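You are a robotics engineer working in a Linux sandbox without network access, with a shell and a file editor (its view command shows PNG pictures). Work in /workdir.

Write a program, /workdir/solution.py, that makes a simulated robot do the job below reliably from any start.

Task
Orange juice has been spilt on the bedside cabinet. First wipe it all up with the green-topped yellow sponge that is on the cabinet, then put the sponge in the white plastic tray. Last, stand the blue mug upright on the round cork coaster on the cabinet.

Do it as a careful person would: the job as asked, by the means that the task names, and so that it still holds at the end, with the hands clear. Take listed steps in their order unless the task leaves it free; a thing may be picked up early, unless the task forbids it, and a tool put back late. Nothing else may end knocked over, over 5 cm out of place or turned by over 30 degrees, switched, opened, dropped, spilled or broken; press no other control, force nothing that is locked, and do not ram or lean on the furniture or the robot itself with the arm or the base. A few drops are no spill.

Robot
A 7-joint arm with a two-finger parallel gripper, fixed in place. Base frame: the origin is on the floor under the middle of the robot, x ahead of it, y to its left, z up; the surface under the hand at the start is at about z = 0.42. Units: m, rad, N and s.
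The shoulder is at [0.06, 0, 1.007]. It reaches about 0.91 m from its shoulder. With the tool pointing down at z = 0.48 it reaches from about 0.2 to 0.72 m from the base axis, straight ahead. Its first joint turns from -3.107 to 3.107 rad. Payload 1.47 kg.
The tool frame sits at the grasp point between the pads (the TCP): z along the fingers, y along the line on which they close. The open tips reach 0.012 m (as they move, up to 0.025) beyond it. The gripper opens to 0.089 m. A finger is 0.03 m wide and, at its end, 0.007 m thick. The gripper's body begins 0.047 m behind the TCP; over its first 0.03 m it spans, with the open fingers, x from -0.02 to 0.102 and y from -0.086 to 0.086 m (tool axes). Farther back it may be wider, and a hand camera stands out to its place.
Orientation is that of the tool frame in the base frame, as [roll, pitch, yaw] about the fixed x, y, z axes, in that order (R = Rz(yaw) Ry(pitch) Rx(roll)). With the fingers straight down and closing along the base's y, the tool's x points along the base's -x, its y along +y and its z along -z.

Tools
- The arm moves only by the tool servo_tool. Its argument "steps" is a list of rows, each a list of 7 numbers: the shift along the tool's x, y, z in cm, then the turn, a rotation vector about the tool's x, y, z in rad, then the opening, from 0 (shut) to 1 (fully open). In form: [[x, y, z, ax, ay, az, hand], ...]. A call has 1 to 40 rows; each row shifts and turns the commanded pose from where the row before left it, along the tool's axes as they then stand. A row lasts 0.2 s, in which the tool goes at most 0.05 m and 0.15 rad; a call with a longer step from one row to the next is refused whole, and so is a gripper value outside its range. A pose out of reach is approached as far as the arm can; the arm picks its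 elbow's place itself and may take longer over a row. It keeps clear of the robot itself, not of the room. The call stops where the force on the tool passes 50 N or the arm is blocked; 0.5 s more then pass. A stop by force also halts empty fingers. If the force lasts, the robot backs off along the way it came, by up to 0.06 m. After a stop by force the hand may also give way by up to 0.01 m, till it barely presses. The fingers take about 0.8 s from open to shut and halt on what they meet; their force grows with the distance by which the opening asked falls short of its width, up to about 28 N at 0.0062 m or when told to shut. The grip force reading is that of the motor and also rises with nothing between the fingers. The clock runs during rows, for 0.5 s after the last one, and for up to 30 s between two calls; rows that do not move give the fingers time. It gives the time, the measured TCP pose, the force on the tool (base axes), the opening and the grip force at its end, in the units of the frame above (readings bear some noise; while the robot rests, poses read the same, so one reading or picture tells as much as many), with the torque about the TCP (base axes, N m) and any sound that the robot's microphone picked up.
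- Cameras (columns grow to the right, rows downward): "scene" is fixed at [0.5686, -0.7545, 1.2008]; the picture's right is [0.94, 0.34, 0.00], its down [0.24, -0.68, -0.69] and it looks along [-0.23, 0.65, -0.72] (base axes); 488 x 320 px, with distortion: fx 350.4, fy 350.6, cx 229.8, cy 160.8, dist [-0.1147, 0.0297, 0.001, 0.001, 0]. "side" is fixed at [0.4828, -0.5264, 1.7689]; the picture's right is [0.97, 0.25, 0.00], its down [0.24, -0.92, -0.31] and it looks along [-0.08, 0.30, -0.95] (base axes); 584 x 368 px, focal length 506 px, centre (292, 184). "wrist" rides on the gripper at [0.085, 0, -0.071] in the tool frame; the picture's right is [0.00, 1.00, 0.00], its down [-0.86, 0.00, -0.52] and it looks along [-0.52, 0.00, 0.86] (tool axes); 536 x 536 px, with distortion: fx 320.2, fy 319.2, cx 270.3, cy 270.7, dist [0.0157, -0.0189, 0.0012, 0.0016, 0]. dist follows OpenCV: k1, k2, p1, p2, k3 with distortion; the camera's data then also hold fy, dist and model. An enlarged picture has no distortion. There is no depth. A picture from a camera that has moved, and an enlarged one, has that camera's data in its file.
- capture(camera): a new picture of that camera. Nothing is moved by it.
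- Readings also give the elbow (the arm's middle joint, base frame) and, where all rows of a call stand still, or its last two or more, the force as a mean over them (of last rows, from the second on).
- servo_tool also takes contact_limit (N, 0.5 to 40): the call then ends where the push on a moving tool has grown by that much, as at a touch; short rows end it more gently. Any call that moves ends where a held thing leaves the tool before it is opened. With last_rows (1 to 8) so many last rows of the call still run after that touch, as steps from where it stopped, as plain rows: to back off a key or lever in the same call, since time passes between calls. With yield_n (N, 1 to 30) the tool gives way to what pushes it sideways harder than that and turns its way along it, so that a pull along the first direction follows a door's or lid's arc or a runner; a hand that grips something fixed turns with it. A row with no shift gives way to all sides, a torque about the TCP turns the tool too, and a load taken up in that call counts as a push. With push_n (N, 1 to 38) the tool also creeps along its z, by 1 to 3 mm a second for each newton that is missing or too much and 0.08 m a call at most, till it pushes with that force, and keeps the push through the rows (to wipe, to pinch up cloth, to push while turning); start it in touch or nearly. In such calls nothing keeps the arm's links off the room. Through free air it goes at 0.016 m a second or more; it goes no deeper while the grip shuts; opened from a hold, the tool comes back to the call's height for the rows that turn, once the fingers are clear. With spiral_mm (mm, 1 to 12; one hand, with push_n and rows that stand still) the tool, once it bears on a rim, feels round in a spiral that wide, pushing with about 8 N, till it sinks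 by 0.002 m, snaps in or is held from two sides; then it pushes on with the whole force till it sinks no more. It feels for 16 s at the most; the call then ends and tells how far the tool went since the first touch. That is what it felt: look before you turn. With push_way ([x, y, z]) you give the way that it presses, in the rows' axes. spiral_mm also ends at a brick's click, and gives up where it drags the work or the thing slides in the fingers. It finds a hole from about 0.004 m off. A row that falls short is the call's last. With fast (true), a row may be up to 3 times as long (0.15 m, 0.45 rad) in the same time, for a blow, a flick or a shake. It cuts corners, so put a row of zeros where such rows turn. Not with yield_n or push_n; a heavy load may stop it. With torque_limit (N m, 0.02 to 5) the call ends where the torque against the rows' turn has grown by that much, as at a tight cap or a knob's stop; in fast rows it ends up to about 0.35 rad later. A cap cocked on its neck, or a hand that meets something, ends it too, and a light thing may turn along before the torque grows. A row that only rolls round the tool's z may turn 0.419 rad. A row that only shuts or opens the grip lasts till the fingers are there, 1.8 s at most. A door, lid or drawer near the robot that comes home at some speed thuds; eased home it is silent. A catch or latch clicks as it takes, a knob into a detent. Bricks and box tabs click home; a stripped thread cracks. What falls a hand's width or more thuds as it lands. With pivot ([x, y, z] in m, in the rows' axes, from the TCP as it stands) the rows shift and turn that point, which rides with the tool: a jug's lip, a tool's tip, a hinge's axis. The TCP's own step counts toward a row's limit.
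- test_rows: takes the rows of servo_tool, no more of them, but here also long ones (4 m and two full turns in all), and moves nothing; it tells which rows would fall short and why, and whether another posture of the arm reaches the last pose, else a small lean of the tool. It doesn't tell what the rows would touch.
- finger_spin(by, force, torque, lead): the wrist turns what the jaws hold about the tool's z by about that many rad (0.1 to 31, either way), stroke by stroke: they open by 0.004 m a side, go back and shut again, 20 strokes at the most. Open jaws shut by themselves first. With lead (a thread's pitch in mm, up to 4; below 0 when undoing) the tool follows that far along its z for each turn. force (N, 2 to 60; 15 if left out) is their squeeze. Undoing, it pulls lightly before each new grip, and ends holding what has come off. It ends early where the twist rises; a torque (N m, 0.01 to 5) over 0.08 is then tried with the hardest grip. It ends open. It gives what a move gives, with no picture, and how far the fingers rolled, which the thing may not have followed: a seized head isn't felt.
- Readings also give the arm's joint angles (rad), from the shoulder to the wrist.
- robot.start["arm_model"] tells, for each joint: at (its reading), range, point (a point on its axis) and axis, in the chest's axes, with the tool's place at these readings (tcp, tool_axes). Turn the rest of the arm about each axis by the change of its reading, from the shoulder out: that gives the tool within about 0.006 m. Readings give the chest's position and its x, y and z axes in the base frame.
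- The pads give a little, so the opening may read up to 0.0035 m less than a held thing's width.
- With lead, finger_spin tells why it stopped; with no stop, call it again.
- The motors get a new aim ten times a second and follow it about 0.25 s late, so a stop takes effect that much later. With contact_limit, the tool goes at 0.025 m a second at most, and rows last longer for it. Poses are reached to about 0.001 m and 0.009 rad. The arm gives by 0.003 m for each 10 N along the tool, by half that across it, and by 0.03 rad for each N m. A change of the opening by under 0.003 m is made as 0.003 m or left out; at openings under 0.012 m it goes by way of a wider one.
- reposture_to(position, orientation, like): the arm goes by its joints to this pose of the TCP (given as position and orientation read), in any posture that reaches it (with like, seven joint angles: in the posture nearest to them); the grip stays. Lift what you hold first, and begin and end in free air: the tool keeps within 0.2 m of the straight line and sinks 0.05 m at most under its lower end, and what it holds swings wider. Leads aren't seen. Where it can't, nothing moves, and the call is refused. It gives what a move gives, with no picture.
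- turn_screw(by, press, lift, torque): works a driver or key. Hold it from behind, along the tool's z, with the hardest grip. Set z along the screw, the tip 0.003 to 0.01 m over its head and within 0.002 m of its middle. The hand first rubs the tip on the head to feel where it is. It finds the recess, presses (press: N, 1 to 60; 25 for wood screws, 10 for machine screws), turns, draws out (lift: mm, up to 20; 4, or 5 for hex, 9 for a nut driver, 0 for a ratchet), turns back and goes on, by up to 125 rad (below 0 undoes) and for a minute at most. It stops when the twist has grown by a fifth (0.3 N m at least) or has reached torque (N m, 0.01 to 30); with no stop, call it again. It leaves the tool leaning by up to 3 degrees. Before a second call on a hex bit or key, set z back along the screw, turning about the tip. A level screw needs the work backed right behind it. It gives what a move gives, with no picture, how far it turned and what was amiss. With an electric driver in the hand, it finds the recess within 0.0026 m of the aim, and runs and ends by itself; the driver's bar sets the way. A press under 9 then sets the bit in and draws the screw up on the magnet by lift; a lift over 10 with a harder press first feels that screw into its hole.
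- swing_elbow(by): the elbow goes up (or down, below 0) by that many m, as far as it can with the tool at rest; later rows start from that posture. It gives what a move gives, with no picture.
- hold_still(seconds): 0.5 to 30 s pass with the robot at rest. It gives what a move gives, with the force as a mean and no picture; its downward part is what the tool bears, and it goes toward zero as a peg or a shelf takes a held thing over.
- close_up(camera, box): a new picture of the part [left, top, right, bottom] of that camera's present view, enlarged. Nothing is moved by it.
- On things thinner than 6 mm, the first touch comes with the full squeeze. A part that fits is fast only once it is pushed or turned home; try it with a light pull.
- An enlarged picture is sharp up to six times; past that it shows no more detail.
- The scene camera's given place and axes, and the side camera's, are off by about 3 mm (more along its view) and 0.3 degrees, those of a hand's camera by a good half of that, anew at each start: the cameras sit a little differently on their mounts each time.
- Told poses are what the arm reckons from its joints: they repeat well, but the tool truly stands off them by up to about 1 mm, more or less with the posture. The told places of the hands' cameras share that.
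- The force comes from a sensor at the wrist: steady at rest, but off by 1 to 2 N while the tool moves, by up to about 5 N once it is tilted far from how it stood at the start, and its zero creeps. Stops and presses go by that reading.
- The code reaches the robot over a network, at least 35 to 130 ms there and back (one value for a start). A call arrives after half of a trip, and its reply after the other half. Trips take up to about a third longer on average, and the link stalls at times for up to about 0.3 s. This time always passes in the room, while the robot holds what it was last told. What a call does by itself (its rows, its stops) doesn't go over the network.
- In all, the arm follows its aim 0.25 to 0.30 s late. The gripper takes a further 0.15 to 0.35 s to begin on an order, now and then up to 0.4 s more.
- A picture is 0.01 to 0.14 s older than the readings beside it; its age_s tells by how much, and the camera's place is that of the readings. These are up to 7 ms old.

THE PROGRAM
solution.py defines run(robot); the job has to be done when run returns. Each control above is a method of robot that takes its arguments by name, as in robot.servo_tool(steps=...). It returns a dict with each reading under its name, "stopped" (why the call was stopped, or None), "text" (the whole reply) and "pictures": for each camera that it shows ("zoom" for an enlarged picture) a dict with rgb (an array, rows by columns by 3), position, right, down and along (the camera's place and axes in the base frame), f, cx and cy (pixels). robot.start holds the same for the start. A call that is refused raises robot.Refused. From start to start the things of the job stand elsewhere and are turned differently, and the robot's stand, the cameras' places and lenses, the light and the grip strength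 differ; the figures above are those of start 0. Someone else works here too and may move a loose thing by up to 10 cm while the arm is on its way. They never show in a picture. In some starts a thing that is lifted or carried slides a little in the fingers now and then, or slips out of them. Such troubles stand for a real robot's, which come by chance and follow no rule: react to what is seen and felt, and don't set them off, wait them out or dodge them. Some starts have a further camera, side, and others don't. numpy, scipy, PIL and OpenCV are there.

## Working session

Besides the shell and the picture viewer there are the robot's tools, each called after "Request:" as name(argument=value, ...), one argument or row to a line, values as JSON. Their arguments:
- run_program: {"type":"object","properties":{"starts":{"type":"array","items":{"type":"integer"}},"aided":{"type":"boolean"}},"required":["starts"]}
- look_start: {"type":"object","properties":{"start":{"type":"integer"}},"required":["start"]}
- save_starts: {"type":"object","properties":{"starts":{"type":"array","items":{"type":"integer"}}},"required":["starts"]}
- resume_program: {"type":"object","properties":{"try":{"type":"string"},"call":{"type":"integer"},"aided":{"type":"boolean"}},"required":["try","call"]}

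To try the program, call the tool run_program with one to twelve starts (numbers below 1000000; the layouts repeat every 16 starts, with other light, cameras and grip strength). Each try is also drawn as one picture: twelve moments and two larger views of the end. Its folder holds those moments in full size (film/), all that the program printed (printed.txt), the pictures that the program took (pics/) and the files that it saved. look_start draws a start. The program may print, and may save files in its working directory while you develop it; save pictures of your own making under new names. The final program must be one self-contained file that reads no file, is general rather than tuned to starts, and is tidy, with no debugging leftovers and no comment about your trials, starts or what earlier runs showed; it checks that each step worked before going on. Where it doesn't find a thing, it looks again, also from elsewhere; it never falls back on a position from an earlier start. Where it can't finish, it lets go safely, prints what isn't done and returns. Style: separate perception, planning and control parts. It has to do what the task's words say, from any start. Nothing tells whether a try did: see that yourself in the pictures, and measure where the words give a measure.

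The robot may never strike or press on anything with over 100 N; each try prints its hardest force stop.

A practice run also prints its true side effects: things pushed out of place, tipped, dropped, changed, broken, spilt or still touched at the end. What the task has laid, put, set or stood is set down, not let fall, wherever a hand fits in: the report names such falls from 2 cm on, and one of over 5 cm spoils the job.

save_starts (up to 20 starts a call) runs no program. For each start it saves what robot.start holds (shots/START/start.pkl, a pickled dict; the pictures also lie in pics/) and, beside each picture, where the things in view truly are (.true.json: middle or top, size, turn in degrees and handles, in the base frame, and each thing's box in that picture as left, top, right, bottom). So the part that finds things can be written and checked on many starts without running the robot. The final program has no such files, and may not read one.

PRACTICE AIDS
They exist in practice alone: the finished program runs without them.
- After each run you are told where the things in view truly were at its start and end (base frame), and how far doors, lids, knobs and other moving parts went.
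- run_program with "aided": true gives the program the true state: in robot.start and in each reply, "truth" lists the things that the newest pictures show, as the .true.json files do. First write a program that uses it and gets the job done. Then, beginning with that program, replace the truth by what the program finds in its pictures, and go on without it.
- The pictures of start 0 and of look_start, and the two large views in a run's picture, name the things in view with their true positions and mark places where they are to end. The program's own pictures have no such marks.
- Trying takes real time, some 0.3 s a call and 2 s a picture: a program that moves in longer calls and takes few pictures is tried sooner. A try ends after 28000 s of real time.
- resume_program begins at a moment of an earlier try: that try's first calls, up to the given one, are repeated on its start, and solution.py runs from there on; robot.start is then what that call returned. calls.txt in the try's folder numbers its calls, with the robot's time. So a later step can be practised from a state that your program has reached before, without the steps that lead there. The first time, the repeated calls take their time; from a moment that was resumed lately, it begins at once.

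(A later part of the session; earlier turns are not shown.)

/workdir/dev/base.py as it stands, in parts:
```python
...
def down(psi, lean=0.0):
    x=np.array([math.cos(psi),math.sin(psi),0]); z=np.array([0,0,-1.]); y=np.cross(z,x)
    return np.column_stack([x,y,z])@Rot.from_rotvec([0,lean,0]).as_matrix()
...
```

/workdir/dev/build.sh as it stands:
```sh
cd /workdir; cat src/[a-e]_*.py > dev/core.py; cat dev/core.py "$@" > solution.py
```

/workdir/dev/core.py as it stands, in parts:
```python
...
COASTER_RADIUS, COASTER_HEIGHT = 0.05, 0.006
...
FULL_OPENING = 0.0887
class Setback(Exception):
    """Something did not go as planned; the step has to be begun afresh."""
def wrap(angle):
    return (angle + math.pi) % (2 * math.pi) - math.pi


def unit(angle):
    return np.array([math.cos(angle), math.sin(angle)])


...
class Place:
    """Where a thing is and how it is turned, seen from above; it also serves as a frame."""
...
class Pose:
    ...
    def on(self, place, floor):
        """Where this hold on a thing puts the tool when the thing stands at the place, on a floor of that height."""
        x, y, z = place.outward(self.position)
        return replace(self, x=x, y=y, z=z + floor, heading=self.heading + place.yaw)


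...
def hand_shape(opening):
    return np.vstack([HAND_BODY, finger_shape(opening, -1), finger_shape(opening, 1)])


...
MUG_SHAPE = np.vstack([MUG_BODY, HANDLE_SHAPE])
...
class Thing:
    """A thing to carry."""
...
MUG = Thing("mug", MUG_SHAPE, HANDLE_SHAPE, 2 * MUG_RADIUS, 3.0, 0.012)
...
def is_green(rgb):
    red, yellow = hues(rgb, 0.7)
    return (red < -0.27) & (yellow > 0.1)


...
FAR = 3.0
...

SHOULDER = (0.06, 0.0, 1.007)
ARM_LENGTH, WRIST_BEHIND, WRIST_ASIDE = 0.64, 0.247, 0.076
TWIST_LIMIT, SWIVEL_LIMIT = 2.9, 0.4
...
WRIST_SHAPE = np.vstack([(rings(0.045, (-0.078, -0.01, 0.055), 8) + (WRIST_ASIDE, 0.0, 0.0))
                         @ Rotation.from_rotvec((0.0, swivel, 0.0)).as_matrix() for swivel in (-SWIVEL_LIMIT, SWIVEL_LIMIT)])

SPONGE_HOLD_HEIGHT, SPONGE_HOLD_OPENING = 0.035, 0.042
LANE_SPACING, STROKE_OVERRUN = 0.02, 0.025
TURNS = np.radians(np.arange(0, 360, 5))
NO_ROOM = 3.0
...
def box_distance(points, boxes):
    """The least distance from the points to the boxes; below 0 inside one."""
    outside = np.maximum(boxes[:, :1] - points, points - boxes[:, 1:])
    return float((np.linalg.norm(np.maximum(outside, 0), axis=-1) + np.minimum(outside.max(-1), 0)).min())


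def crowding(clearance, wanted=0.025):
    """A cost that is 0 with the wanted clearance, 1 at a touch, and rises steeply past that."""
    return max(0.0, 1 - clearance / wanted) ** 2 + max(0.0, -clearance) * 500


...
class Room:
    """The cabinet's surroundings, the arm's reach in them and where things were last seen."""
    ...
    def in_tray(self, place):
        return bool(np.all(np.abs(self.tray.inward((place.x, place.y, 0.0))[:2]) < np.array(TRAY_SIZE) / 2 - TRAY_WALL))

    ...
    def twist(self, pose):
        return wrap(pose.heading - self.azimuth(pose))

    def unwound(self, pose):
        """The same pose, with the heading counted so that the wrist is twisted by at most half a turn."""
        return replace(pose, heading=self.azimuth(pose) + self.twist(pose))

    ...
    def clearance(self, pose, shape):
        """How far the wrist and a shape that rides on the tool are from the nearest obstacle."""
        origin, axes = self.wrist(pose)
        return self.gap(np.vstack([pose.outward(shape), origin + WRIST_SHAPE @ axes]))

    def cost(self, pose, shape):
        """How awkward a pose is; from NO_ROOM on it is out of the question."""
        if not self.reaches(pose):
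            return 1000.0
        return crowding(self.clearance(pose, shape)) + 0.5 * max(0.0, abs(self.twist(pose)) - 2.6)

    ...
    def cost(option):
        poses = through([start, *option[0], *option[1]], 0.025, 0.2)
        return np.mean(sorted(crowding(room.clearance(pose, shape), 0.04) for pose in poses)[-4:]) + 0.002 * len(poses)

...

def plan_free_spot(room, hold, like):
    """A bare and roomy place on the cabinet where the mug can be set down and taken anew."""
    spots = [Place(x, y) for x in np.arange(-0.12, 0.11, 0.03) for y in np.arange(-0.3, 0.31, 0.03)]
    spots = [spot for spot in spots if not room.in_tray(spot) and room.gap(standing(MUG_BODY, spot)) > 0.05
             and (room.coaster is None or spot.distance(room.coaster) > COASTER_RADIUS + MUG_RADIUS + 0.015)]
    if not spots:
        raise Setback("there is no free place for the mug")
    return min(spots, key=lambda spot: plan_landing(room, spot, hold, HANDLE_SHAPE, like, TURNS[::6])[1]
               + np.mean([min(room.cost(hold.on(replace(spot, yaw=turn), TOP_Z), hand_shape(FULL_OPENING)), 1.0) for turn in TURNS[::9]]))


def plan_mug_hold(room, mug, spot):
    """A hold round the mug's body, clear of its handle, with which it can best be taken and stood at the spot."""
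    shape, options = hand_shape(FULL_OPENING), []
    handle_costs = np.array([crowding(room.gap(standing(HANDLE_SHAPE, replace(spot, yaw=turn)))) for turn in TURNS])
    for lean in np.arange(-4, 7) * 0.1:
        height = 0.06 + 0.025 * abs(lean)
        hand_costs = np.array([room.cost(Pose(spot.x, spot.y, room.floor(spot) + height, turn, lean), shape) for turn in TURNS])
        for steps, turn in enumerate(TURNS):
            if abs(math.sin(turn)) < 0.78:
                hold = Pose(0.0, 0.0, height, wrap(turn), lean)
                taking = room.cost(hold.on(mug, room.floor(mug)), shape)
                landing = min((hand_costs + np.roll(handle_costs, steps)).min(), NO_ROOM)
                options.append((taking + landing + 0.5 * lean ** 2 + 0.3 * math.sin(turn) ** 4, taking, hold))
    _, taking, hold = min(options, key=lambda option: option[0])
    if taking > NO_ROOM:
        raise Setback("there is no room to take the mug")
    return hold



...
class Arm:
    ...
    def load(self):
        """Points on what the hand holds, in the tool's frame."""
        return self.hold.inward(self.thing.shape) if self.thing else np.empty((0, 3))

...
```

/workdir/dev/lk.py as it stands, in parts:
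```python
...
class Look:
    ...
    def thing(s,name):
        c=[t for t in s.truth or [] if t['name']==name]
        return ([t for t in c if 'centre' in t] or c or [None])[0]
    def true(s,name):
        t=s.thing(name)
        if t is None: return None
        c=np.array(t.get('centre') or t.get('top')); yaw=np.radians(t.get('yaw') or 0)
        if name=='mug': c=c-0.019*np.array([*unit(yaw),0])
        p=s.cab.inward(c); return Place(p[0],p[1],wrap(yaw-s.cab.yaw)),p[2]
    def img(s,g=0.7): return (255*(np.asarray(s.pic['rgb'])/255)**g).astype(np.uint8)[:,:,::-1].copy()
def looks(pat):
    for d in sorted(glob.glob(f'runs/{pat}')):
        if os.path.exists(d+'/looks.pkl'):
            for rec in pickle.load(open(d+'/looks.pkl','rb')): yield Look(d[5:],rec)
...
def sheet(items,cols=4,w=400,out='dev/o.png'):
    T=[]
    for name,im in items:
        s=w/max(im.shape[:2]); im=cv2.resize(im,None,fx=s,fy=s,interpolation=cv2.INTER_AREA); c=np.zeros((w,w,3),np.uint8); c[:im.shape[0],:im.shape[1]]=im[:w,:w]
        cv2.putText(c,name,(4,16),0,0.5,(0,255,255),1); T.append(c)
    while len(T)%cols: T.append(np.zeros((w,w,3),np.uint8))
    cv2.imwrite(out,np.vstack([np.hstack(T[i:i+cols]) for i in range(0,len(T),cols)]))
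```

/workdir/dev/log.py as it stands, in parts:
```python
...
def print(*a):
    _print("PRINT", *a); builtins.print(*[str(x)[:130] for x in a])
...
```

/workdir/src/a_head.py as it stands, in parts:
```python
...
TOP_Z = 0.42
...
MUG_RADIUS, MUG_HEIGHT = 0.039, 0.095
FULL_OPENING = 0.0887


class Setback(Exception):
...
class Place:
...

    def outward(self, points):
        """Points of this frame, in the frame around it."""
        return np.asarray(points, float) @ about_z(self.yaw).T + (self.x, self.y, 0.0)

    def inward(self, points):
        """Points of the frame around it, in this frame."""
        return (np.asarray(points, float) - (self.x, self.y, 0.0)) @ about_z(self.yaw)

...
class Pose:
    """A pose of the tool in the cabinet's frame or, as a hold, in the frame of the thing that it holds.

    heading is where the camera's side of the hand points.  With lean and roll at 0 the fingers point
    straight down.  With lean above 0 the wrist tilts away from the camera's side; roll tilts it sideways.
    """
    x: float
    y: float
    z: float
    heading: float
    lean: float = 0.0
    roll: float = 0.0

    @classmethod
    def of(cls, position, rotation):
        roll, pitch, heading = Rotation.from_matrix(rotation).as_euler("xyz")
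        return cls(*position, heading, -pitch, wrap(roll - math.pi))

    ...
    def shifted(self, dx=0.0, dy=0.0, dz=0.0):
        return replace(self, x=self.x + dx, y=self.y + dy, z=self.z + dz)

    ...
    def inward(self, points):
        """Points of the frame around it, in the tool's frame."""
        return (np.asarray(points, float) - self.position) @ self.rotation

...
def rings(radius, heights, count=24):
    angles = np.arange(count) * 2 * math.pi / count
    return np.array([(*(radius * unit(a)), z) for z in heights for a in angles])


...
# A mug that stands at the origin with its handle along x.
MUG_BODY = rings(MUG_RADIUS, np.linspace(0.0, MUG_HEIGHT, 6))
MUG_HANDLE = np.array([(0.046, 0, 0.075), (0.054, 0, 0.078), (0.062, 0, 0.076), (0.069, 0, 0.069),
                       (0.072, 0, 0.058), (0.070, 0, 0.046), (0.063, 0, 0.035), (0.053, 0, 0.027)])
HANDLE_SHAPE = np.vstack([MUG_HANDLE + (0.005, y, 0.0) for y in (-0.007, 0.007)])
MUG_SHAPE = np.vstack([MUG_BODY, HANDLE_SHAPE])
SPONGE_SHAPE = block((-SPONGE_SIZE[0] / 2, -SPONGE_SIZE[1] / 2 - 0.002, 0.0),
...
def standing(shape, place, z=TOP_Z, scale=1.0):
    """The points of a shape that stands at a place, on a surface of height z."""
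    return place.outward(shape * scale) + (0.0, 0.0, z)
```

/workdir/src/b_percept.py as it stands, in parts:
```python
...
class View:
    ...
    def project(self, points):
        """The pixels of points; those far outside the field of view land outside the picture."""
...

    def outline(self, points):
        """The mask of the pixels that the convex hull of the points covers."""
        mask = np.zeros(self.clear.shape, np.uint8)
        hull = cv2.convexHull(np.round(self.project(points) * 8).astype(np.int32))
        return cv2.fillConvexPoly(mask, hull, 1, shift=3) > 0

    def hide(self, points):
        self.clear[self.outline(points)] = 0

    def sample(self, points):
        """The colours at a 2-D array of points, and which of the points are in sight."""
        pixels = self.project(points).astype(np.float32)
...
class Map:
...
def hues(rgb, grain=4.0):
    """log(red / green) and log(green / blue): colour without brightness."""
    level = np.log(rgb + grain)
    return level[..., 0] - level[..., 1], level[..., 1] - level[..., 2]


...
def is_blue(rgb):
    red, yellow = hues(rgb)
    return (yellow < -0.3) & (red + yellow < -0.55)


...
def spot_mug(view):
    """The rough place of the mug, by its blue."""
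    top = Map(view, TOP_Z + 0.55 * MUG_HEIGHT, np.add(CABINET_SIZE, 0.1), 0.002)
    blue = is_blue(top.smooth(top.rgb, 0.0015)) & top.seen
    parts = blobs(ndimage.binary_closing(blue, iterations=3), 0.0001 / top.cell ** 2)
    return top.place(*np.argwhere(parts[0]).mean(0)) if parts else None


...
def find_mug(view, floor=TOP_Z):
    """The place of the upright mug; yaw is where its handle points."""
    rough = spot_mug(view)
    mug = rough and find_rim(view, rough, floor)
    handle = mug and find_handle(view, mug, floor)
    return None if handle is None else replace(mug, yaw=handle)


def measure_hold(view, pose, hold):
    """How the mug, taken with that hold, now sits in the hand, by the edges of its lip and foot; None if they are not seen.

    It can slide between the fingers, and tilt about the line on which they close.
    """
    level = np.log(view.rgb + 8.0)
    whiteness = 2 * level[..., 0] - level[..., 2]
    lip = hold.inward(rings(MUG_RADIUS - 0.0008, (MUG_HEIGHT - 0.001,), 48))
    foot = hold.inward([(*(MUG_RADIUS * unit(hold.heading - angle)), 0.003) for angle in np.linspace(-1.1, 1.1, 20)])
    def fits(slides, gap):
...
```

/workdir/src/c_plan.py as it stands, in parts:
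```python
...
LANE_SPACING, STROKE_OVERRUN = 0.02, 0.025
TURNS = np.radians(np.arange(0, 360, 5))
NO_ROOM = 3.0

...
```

View /workdir/dev/o.png

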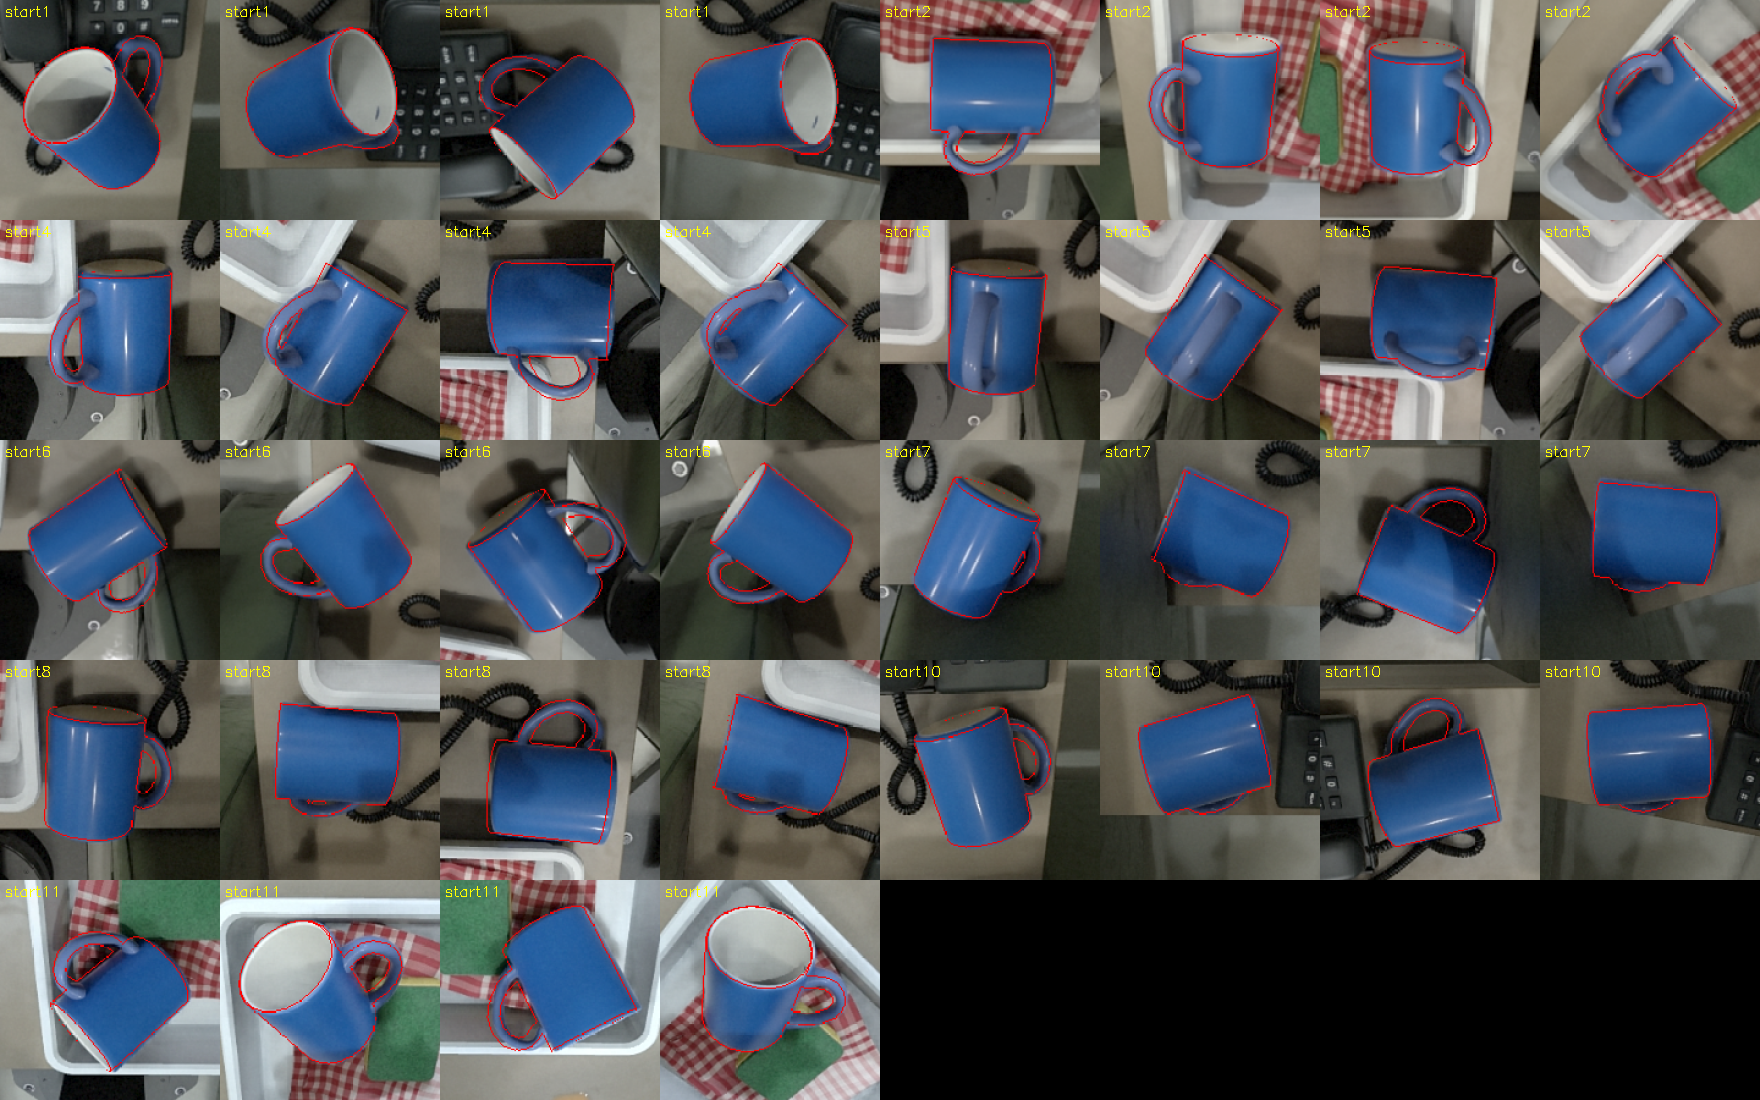

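```bash
cd /workdir && cp -r src dev/src_020 && python3 - <<'E'
import re
def sub(path, old, new, count=1):
    s=open(path).read(); assert s.count(old)>=1, (path, old); open(path,'w').write(s.replace(old,new,count))

# ---------------- models
sub('src/a_head.py','''    def outward(self, points):
        """Points of the tool's frame, in the frame around it."""
        return np.asarray(points, float) @ self.rotation.T + self.position
''','''    def stepped(self, aside=0.0, ahead=0.0):
        """The pose shifted along the line on which the fingers close, and along the fingers."""
        return self.shifted(*(self.rotation @ (0.0, aside, ahead)))

    def compose(self, other):
        return Pose.of(self.outward(other.position), self.rotation @ other.rotation)

    def outward(self, points):
        """Points of the tool's frame, in the frame around it."""
        return np.asarray(points, float) @ self.rotation.T + self.position
''')
sub('src/a_head.py','''    straight down.  With lean above 0 the wrist tilts away from the camera's side; roll tilts it sideways.
''','''    straight down.  With lean above 0 the wrist tilts away from the camera's side; roll tilts it sideways.
    The same six numbers also serve to tell how a fallen mug lies.
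''')
sub('src/a_head.py','''MUG_BODY = rings(MUG_RADIUS, np.linspace(0.0, MUG_HEIGHT, 6))
''','''MUG_MIDDLE = np.array([0.0, 0.0, MUG_HEIGHT / 2])
MUG_BODY = rings(MUG_RADIUS, np.linspace(0.0, MUG_HEIGHT, 6))
MUG_ENDS = rings(MUG_RADIUS - 0.0007, (0.002, MUG_HEIGHT - 0.001)).reshape(2, -1, 3)  # where its blue ends
''')
sub('src/a_head.py','''HANDLE_SHAPE = np.vstack([MUG_HANDLE + (0.005, y, 0.0) for y in (-0.007, 0.007)])
''','''HANDLE_LOOP = np.vstack([(0.04, 0, 0.072), MUG_HANDLE, (0.046, 0, 0.024), (0.04, 0, 0.022)])
HANDLE_SHAPE = np.vstack([MUG_HANDLE + (0.005, y, 0.0) for y in (-0.007, 0.007)])
''')

# ---------------- perception
sub('src/b_percept.py','''    def outline(self, points):
        """The mask of the pixels that the convex hull of the points covers."""
        mask = np.zeros(self.clear.shape, np.uint8)
        hull = cv2.convexHull(np.round(self.project(points) * 8).astype(np.int32))
        return cv2.fillConvexPoly(mask, hull, 1, shift=3) > 0
''','''    def outline(self, points):
        """The mask of the pixels that the convex hull of the points covers."""
        hull = cv2.convexHull(np.round(self.project(points) * 8).astype(np.int32))
        return cv2.fillConvexPoly(np.zeros_like(self.clear), hull, 1, shift=3).view(bool)

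    def trace(self, points, width):
        """The mask of the pixels that a rod of that width covers, which runs through the points."""
        line = np.round(self.project(points) * 8).astype(np.int32)
        thickness = math.ceil(width * self.focal[0] / np.linalg.norm(points[0] - self.origin))
        return cv2.polylines(np.zeros_like(self.clear), [line], False, 1, thickness, shift=3).view(bool)
''')
sub('src/b_percept.py','''def measure_hold(view, pose, hold):''','''def draw_mug(view, mug):
    """The masks of the blue that a mug in this pose shows and of the end that it shows, and which end that is.

    The foot counts as -1, the mouth as 1 and neither as 0.
    """
    height = mug.inward(view.origin)[2]
    facing = int(height > MUG_HEIGHT) - int(height < 0)
    blue = view.outline(mug.outward(MUG_ENDS.reshape(-1, 3))) | view.trace(mug.outward(HANDLE_LOOP), 0.01)
    end = view.outline(mug.outward(MUG_ENDS[int(facing > 0)] * (0.96, 0.96, 1.0))) if facing else np.zeros_like(blue)
    return blue & ~end, end, facing


def fit_mug(views, near):
    """The pose of the mug, however it lies, that best explains its blue in several views; None if there is little blue.

    Its foot is told from its white mouth by being beige, and by the curve of the handle.
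    """
    around, sights = standing(rings(0.12, (0.0, 0.14)), near), []
    for view in views:
        rgb = cv2.GaussianBlur(view.rgb, (0, 0), 0.8)
        blue = is_blue(rgb) & view.outline(around) & (view.clear > 0)
        if blue.sum() > 100:
            sights.append((view, blue, np.tanh((0.22 - sum(hues(rgb))) / 0.1) * ~blue))
    if len(sights) < 2:
        return None

    def pose_of(values):
        rotation = Rotation.from_euler("ZYZ", values[3:]).as_matrix()
        return Pose.of(0.05 * values[:3] - rotation @ MUG_MIDDLE, rotation)

    def misfit(values):
        mug, wrong, area = pose_of(values), 0.0, 0
        for view, blue, white in sights:
            drawn, end, facing = draw_mug(view, mug)
            wrong += np.count_nonzero((drawn ^ blue) & (view.clear > 0)) + np.maximum(-facing * white[end], 0).sum() / 2
            area += np.count_nonzero(drawn | blue)
        return wrong / area

    def refined(values, step):
        options = {"initial_simplex": np.vstack([values, values + step * np.eye(6)]), "xatol": 0.01, "fatol": 0.001}
        values = optimize.minimize(misfit, values, method="Nelder-Mead", options=options).x
        return min((values + (0, 0, 0, 0, flip, spin) for flip in (0, math.pi) for spin in TURNS), key=misfit)

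    middles = np.concatenate([np.argwhere(blue).mean(0)[::-1] for _, blue, _ in sights])
    middle = optimize.least_squares(lambda point: np.concatenate([sight[0].project(point) for sight in sights]) - middles,
                                    (near.x, near.y, TOP_Z + MUG_RADIUS), x_scale=0.01).x
    guesses = [np.array([*(middle / 0.05), *angles]) for angles in itertools.product(TURNS[::6], np.linspace(0.2, 2.94, 7), TURNS[::18])]
    best = min((refined(refined(guess, 0.25), 0.15) for guess in sorted(guesses, key=misfit)[:4]), key=misfit)
    return pose_of(refined(refined(best, 0.15), -0.1))


def measure_hold(view, pose, hold):''')
sub('src/a_head.py','''FULL_OPENING = 0.0887
''','''FULL_OPENING = 0.0887
TURNS = np.radians(np.arange(0, 360, 5))
''')
sub('src/c_plan.py','''TURNS = np.radians(np.arange(0, 360, 5))
''','')
E
sh dev/build.sh && cat > dev/t12.py <<'E'
import sys,time; sys.path.insert(0,'dev')
from lk import *
by={}
for l in looks('019_*'): by.setdefault(l.run,[]).append(l)
out={}
for r in sorted(by,key=lambda r:int(r.split('start')[1])):
    ls=[l for l in by[r] if l.cam=='wrist'][-4:]
    use=[ls[int(i)] for i in sys.argv[1]]
    near=spot_mug(use[0].view)
    t0=time.time(); m=fit_mug([l.view for l in use],near)
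    t=ls[0].thing('mug'); cab=ls[0].cab
    c=cab.inward(t['centre']); h=cab.inward(t['handles'][0]); 
    print(r[4:],'%.1fs'%(time.time()-t0),'err',np.round((m.outward((0.019,0,0.0475))-c)*1000),'tilt',round(np.degrees(np.arccos(m.rotation[2,2]))),t['tilt'],'h',np.round(m.inward(h),3), [ (p:=find_mug(l.view)) and np.round(p.xy,3).tolist() for l in ls])
    tr=[l for l in ls if l.thing('white plastic tray')][0].true('white plastic tray')[0]
    co=[l for l in by[r] if l.thing('coaster')][0].true('coaster')[0]
    out[r]=(astuple(m),astuple(cab),(tr.x,tr.y,tr.yaw+np.pi/2),astuple(co))
pickle.dump(out,open('dev/fits.pkl','wb'))
E
python3 dev/t12.py 012;python3 dev/t12.py 0123
```

```text
start0 3.5s err [-8.  4. -9.] tilt 4 3 h [0.065 0.    0.058] [[-0.071, 0.061], [-0.067, 0.058], [-0.069, 0.062], [-0.066, 0.059]]
start1 3.3s err [ 3. -0.  1.] tilt 56 57 h [0.071 0.002 0.054] [None, None, None, None]
start2 2.8s err [-1.  3. -7.] tilt 89 90 h [0.077 0.006 0.053] [None, None, None, None]
start3 3.5s err [-3. -4. -4.] tilt 5 2 h [0.069 0.002 0.055] [[-0.057, -0.051], [-0.053, -0.055], None, [-0.051, -0.055]]
start4 2.8s err [-1.  2. -2.] tilt 83 89 h [ 0.072 -0.002  0.059] [None, None, None, None]
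start5 2.7s err [-1. -0. -0.] tilt 83 89 h [0.072 0.004 0.059] [None, None, [-0.066, -0.206], None]
start6 3.1s err [-2.  0.  2.] tilt 86 89 h [ 0.071 -0.004  0.054] [None, None, None, None]
start7 2.8s err [-2. -0. -1.] tilt 88 89 h [0.071 0.001 0.055] [None, None, [-0.069, -0.366], None]
start8 2.4s err [-0. -1.  1.] tilt 86 89 h [ 0.072 -0.001  0.054] [None, None, None, None]
start9 3.6s err [-0. -2. -4.] tilt 3 0 h [0.072 0.001 0.057] [[-0.05, -0.176], [-0.049, -0.176], [-0.049, -0.175], [-0.049, -0.176]]
start10 2.6s err [ 0. -1. -5.] tilt 88 89 h [0.07  0.005 0.055] [None, None, [-0.046, -0.238], None]
start11 3.2s err [ 1. -1. -1.] tilt 60 59 h [ 0.072 -0.     0.056] [None, None, None, [-0.102, 0.083]]
start0 4.5s err [-6.  3. -9.] tilt 1 3 h [0.067 0.    0.06 ] [[-0.071, 0.061], [-0.067, 0.058], [-0.069, 0.062], [-0.066, 0.059]]
start1 4.4s err [ 3. -0.  1.] tilt 55 57 h [0.071 0.001 0.053] [None, None, None, None]
start2 3.9s err [-1.  3. -7.] tilt 90 90 h [0.077 0.007 0.052] [None, None, None, None]
start3 4.6s err [-1. -4. -1.] tilt 2 2 h [0.069 0.001 0.053] [[-0.057, -0.051], [-0.053, -0.055], None, [-0.051, -0.055]]
start4 3.5s err [-2.  3. -3.] tilt 81 89 h [ 0.072 -0.003  0.059] [None, None, None, None]
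start5 3.7s err [-1. -0.  0.] tilt 83 89 h [0.071 0.004 0.06 ] [None, None, [-0.066, -0.206], None]
start6 4.2s err [-2.  0.  3.] tilt 88 89 h [ 0.07  -0.003  0.053] [None, None, None, None]
start7 3.4s err [-1.  0. -3.] tilt 88 89 h [0.071 0.003 0.055] [None, None, [-0.069, -0.366], None]
start8 3.4s err [ 0. -1.  1.] tilt 87 89 h [ 0.072 -0.001  0.055] [None, None, None, None]
start9 4.9s err [ 0. -3. -3.] tilt 4 0 h [0.071 0.001 0.055] [[-0.05, -0.176], [-0.049, -0.176], [-0.049, -0.175], [-0.049, -0.176]]
start10 3.5s err [ 1. -1. -4.] tilt 89 89 h [0.071 0.005 0.055] [None, None, [-0.046, -0.238], None]
start11 4.2s err [ 2.  0. -2.] tilt 59 59 h [ 0.071 -0.001  0.056] [None, None, None, [-0.102, 0.083]]
```

```bash
cd /workdir && python3 - <<'E'
def sub(path, old, new, count=1):
    s=open(path).read(); assert s.count(old)>=1, (path, old); open(path,'w').write(s.replace(old,new,count))
sub('src/c_plan.py','''SHOULDER = (0.06, 0.0, 1.007)
''','''# In the tool's frame: the room that the hand's body takes on its way in, and that the fingers sweep as they shut on the mug.
PALM_BOXES = np.array([[(-0.022, -0.086, -FAR), (0.022, 0.086, -0.047)], [(0.0, -0.02, -FAR), (0.102, 0.02, -0.052)],
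                       [(-0.057, -0.02, -FAR), (0.0, 0.02, -0.083)]])
FINGER_BOXES = np.array([[(-0.015, low, -0.047), (0.015, low + 0.021, 0.015)] for low in (-0.06, 0.039)])

SHOULDER = (0.06, 0.0, 1.007)
''')
sub('src/c_plan.py','''
SPONGE_HOLD_HEIGHT, SPONGE_HOLD_OPENING''','''# Where the tool leans far, the housing may come to lie on any side.
WRIST_RING = np.roll(rings(WRIST_ASIDE + 0.045, (-0.06, 0.04), 16), -1, axis=1)
STEEP = 0.8

# With these leans of the hold the mug can be stood up, and with these at least be laid on its side.
STANDING_LEANS, LAYING_LEANS = (-0.91, 1.01), (-2.1, 2.5)
SPONGE_HOLD_HEIGHT, SPONGE_HOLD_OPENING''')
sub('src/c_plan.py','''        return self.gap(np.vstack([pose.outward(shape), origin + WRIST_SHAPE @ axes]))''',
'''        housing = WRIST_SHAPE if -pose.rotation[2, 2] > STEEP else WRIST_RING
        return self.gap(np.vstack([pose.outward(shape), origin + housing @ axes]))''')
s=open('src/c_plan.py').read()
a=s.index('def plan_free_spot'); b=s.index('def plan_mug_hold')
s=s[:a]+'''def plan_free_place(room, thing, hold, retakes):
    """A bare and roomy place beside the tray where a thing can be set down, and be taken anew with one of these holds."""
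    hand, options = hand_shape(FULL_OPENING), []
    for x, y, turn in itertools.product(np.arange(-0.12, 0.11, 0.03), np.arange(0.18, 0.31, 0.02), TURNS[::4]):
        place = Place(x, y, turn)
        points = standing(thing.shape, place)
        bare = room.coaster is None or np.linalg.norm(points[:, :2] - room.coaster.xy, axis=1).min() > COASTER_RADIUS + 0.01
        if bare and room.gap(points) > 0.02 and not room.in_tray(place):
            setting = room.cost(hold.on(place, TOP_Z), hand)
            retaking = min(room.cost(retake.on(place, TOP_Z), hand) for retake in retakes)
            options.append((setting + min(retaking, NO_ROOM) + crowding(room.gap(points), 0.07) + abs(x), setting, place))
    _, setting, place = min(options, key=lambda option: option[0], default=(0.0, math.inf, None))
    if setting > NO_ROOM:
        raise Setback(f"there is no free place for the {thing.name}")
    return place


'''+s[b:]
s=s.rstrip('\n')+'''


def plan_righting_hold(room, mug):
    """A hold on the mug in whatever pose it has fallen; if there is room, one with which it can be stood up."""
    hand, floor, options = hand_shape(FULL_OPENING), room.floor(Place(*mug.outward(MUG_MIDDLE)[:2])), []
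    handle = np.vstack([HANDLE_SHAPE] + [HANDLE_LOOP + (0.0, y, 0.0) for y in (-0.007, 0.007)])
    for turn, lean in itertools.product(TURNS[::2], np.arange(*LAYING_LEANS, 0.1)):
        steepness = -mug.compose(Pose(0.0, 0.0, 0.0, turn, lean)).rotation[2, 2]
        if steepness < 0.5:
            continue
        fits = []
        for height, short in itertools.product((0.017, 0.03, 0.0475, 0.06, 0.07, 0.078), (0.0, 0.005, 0.01)):
            hold = Pose(*(-math.copysign(short, lean) * unit(turn)), height, wrap(turn), lean)
            gap = min(box_distance(hold.inward(MUG_SHAPE), PALM_BOXES), box_distance(hold.inward(handle), FINGER_BOXES))
            fits.append((crowding(gap, 0.008) + 30 * short + 8 * abs(height - MUG_MIDDLE[2]), hold))
        fit, hold = min(fits, key=lambda option: option[0])
        pose = mug.compose(hold)
        taking = fit + room.cost(pose, hand) + crowding(pose.outward(hand)[:, 2].min() - floor, 0.015)
        detour = 0.5 * lean ** 2 if STANDING_LEANS[0] < lean < STANDING_LEANS[1] else 1.5
        options.append((taking + detour + 1 - steepness + 0.01 * abs(room.twist(pose)), taking, hold))
    _, taking, hold = min(options, key=lambda option: option[0])
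    if taking > 2 * NO_ROOM:
        raise Setback("there is no room to take the fallen mug")
    return hold


def plan_lying(hold, pose):
    """The pose of the mug, held so, once it is laid on its side along x; it is rolled over no further than it is now."""
    side, roll = math.copysign(math.pi / 2, hold.lean), math.asin(pose.rotation[2, 1])
    rotation = Rotation.from_euler("zyx", (-hold.heading, side, -roll)).as_matrix()
    return Pose.of((0.0, 0.0, MUG_RADIUS) - rotation @ MUG_MIDDLE, rotation)

'''
open('src/c_plan.py','w').write(s)
E
sh dev/build.sh && cat > dev/t13.py <<'E'
import sys,time; sys.path.insert(0,'dev')
from lk import *
import core
for r,(m,cab,tr,co) in pickle.load(open('dev/fits.pkl','rb')).items():
    room=Room(Place(*cab)); room.tray=Place(*tr); room.coaster=Place(*co); m=Pose(*m)
    t0=time.time()
    try: h=plan_righting_hold(room,m)
    except Setback as e: print(r,e); continue
    p=m.compose(h); f=lambda p: np.round(astuple(p),3).tolist()
    print(r[4:],'%.1fs'%(time.time()-t0),'hold',f(h),'pose',f(p),'clear %.3f'%room.clearance(p,hand_shape(FULL_OPENING)),'palm %.3f'%box_distance(h.inward(MUG_SHAPE),PALM_BOXES))
    t0=time.time()
    if STANDING_LEANS[0]<h.lean<STANDING_LEANS[1]:
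        pl=plan_free_place(room,MUG,h,[Pose(0,0,0.06,0),Pose(0,0,0.06,np.pi)]); q=h.on(pl,TOP_Z)
    else:
        ly=plan_lying(h,p); sh=ly.outward(MUG_SHAPE); th=Thing('mug',sh,sh,0.078,3,0.03); hh=ly.compose(h)
        print('     lying hold',f(hh),'axis',np.round(ly.rotation[:,2],2),'handle',np.round(ly.rotation[:,0],2),np.round(m.rotation[:,0],2))
        d=ly.rotation[0,2]
        pl=plan_free_place(room,th,hh,[Pose(0.03*d,0,0.045,np.pi*(d>0),0.8)]); q=hh.on(pl,TOP_Z)
    print('     %.1fs'%(time.time()-t0),f(pl),f(room.unwound(q)),'clear %.3f'%room.clearance(q,hand_shape(FULL_OPENING)))
E
python3 dev/t13.py
```

```text
start0 1.5s hold [0.0, -0.0, 0.078, 2.269, 0.5, 0.0] pose [-0.069, 0.061, 0.495, -1.144, 0.486, -0.017] clear 0.004 palm 0.014
     1.6s [0.0, 0.24, 0.0] [0.0, 0.24, 0.498, 2.269, 0.5, 0.0] clear 0.068
start1 1.2s hold [-0.0, -0.0, 0.07, -2.443, -0.4, 0.0] pose [-0.028, -0.27, 0.488, -3.06, 0.469, 0.442] clear 0.002 palm 0.010
     1.5s [0.0, 0.24, 1.745] [0.0, 0.24, 0.49, -0.698, -0.4, 0.0] clear 0.037
019_start2 there is no room to take the fallen mug
start3 1.5s hold [0.0, -0.0, 0.06, 2.618, 0.0, 0.0] pose [-0.052, -0.053, 0.485, 0.894, -0.039, -0.016] clear 0.015 palm 0.012
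     1.2s [0.0, 0.24, 0.0] [0.0, 0.24, 0.48, 2.618, 0.0, 0.0] clear 0.070
start4 0.9s hold [0.002, -0.005, 0.06, -1.222, -1.9, 0.0] pose [-0.164, -0.165, 0.462, 0.158, -0.454, 0.451] clear -0.003 palm 0.001
     lying hold [-0.012, -0.002, 0.044, 0.133, -0.302, 0.423] axis [-1.  0. -0.] handle [0.   0.73 0.68] [0.09 0.73 0.68]
     1.1s [-0.03, 0.28, 1.396] [-0.03, 0.267, 0.464, 1.529, -0.302, 0.423] clear 0.021
019_start5 there is no room to take the fallen mug
start6 0.8s hold [-0.0, 0.0, 0.048, 1.745, -1.5, 0.0] pose [-0.167, -0.137, 0.461, -0.959, 0.032, -0.245] clear 0.013 palm 0.007
     lying hold [0.0, -0.0, 0.039, 0.017, 0.069, -0.246] axis [-1. -0.  0.] handle [ 0.   -1.    0.07] [-0.82 -0.56  0.07]
     0.6s [0.06, 0.28, 0.349] [0.06, 0.28, 0.459, 0.366, 0.069, -0.246] clear 0.031
start7 0.8s hold [-0.002, 0.004, 0.048, 2.094, -1.8, 0.0] pose [-0.143, -0.296, 0.462, -0.415, -0.263, -0.05] clear 0.023 palm 0.007
     lying hold [-0.0, 0.0, 0.044, -0.011, -0.229, -0.05] axis [-1. -0.  0.] handle [ 0.   -0.89 -0.46] [-0.36 -0.81 -0.46]
     1.1s [0.0, 0.24, 0.698] [-0.0, 0.24, 0.464, 0.687, -0.229, -0.05] clear 0.078
start8 0.9s hold [0.002, 0.01, 0.048, -1.745, 2.0, 0.0] pose [-0.126, -0.176, 0.469, -2.996, 0.408, -0.607] clear 0.001 palm 0.009
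     lying hold [0.0, 0.005, 0.048, 0.235, 0.362, -0.594] axis [ 1. -0.  0.] handle [ 0.    0.93 -0.37] [-0.1  -0.92 -0.37]
     1.0s [-0.09, 0.28, 3.142] [-0.09, 0.275, 0.468, 3.377, 0.362, -0.594] clear 0.038
start9 1.6s hold [-0.0, -0.0, 0.06, 0.524, 0.0, 0.0] pose [-0.049, -0.177, 0.475, -1.01, 0.052, -0.049] clear 0.027 palm 0.012
     1.3s [0.0, 0.26, 0.0] [0.0, 0.26, 0.48, 0.524, 0.0, 0.0] clear 0.056
start10 0.8s hold [-0.0, 0.0, 0.048, -1.047, 1.6, 0.0] pose [-0.068, -0.298, 0.456, -2.862, 0.05, 0.033] clear 0.021 palm 0.008
     lying hold [0.0, -0.0, 0.039, -0.001, 0.029, 0.033] axis [ 1. -0.  0.] handle [ 0.    0.88 -0.47] [ 0.23 -0.85 -0.47]
     1.1s [0.0, 0.28, 4.189] [-0.0, 0.28, 0.459, -2.095, 0.029, 0.033] clear 0.068
start11 1.2s hold [0.002, -0.01, 0.048, 1.745, 1.0, 0.0] pose [-0.078, 0.036, 0.485, 2.121, -0.038, -0.013] clear 0.004 palm 0.002
     1.6s [0.0, 0.3, 4.887] [-0.009, 0.297, 0.467, 0.349, 1.0, 0.0] clear 0.030
```

```bash
cd /workdir && python3 - <<'E'
import sys; sys.path.insert(0,'dev')
from lk import *
def is_yellow(rgb):
    red, yellow = hues(rgb)
    return (yellow > 0.5) & (red < 0.3 * yellow)
items=[]
L=[l for l in looks('019_start[039]') if l.cam=='wrist' and 'look_at' in l.who]
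L=[l for l in L if l.n<25 or l.n in (51,52,55,56)]+[l for l in looks('020_start10[0579]') if l.cam=='wrist' and 'take_sponge' in l.who and 'look_at' in l.who]
for l in L[:12]:
    im=l.img(); rgb=cv2.GaussianBlur(l.view.rgb,(0,0),1)
    im2=im.copy(); im2[is_yellow(rgb)]=(255,0,255); im2[is_green(rgb)]=(255,255,0)
    items+= [(f'{l.run} {l.n}',im),('',im2)]
sheet(items,6,300)
E
```

```text
(no output)
```

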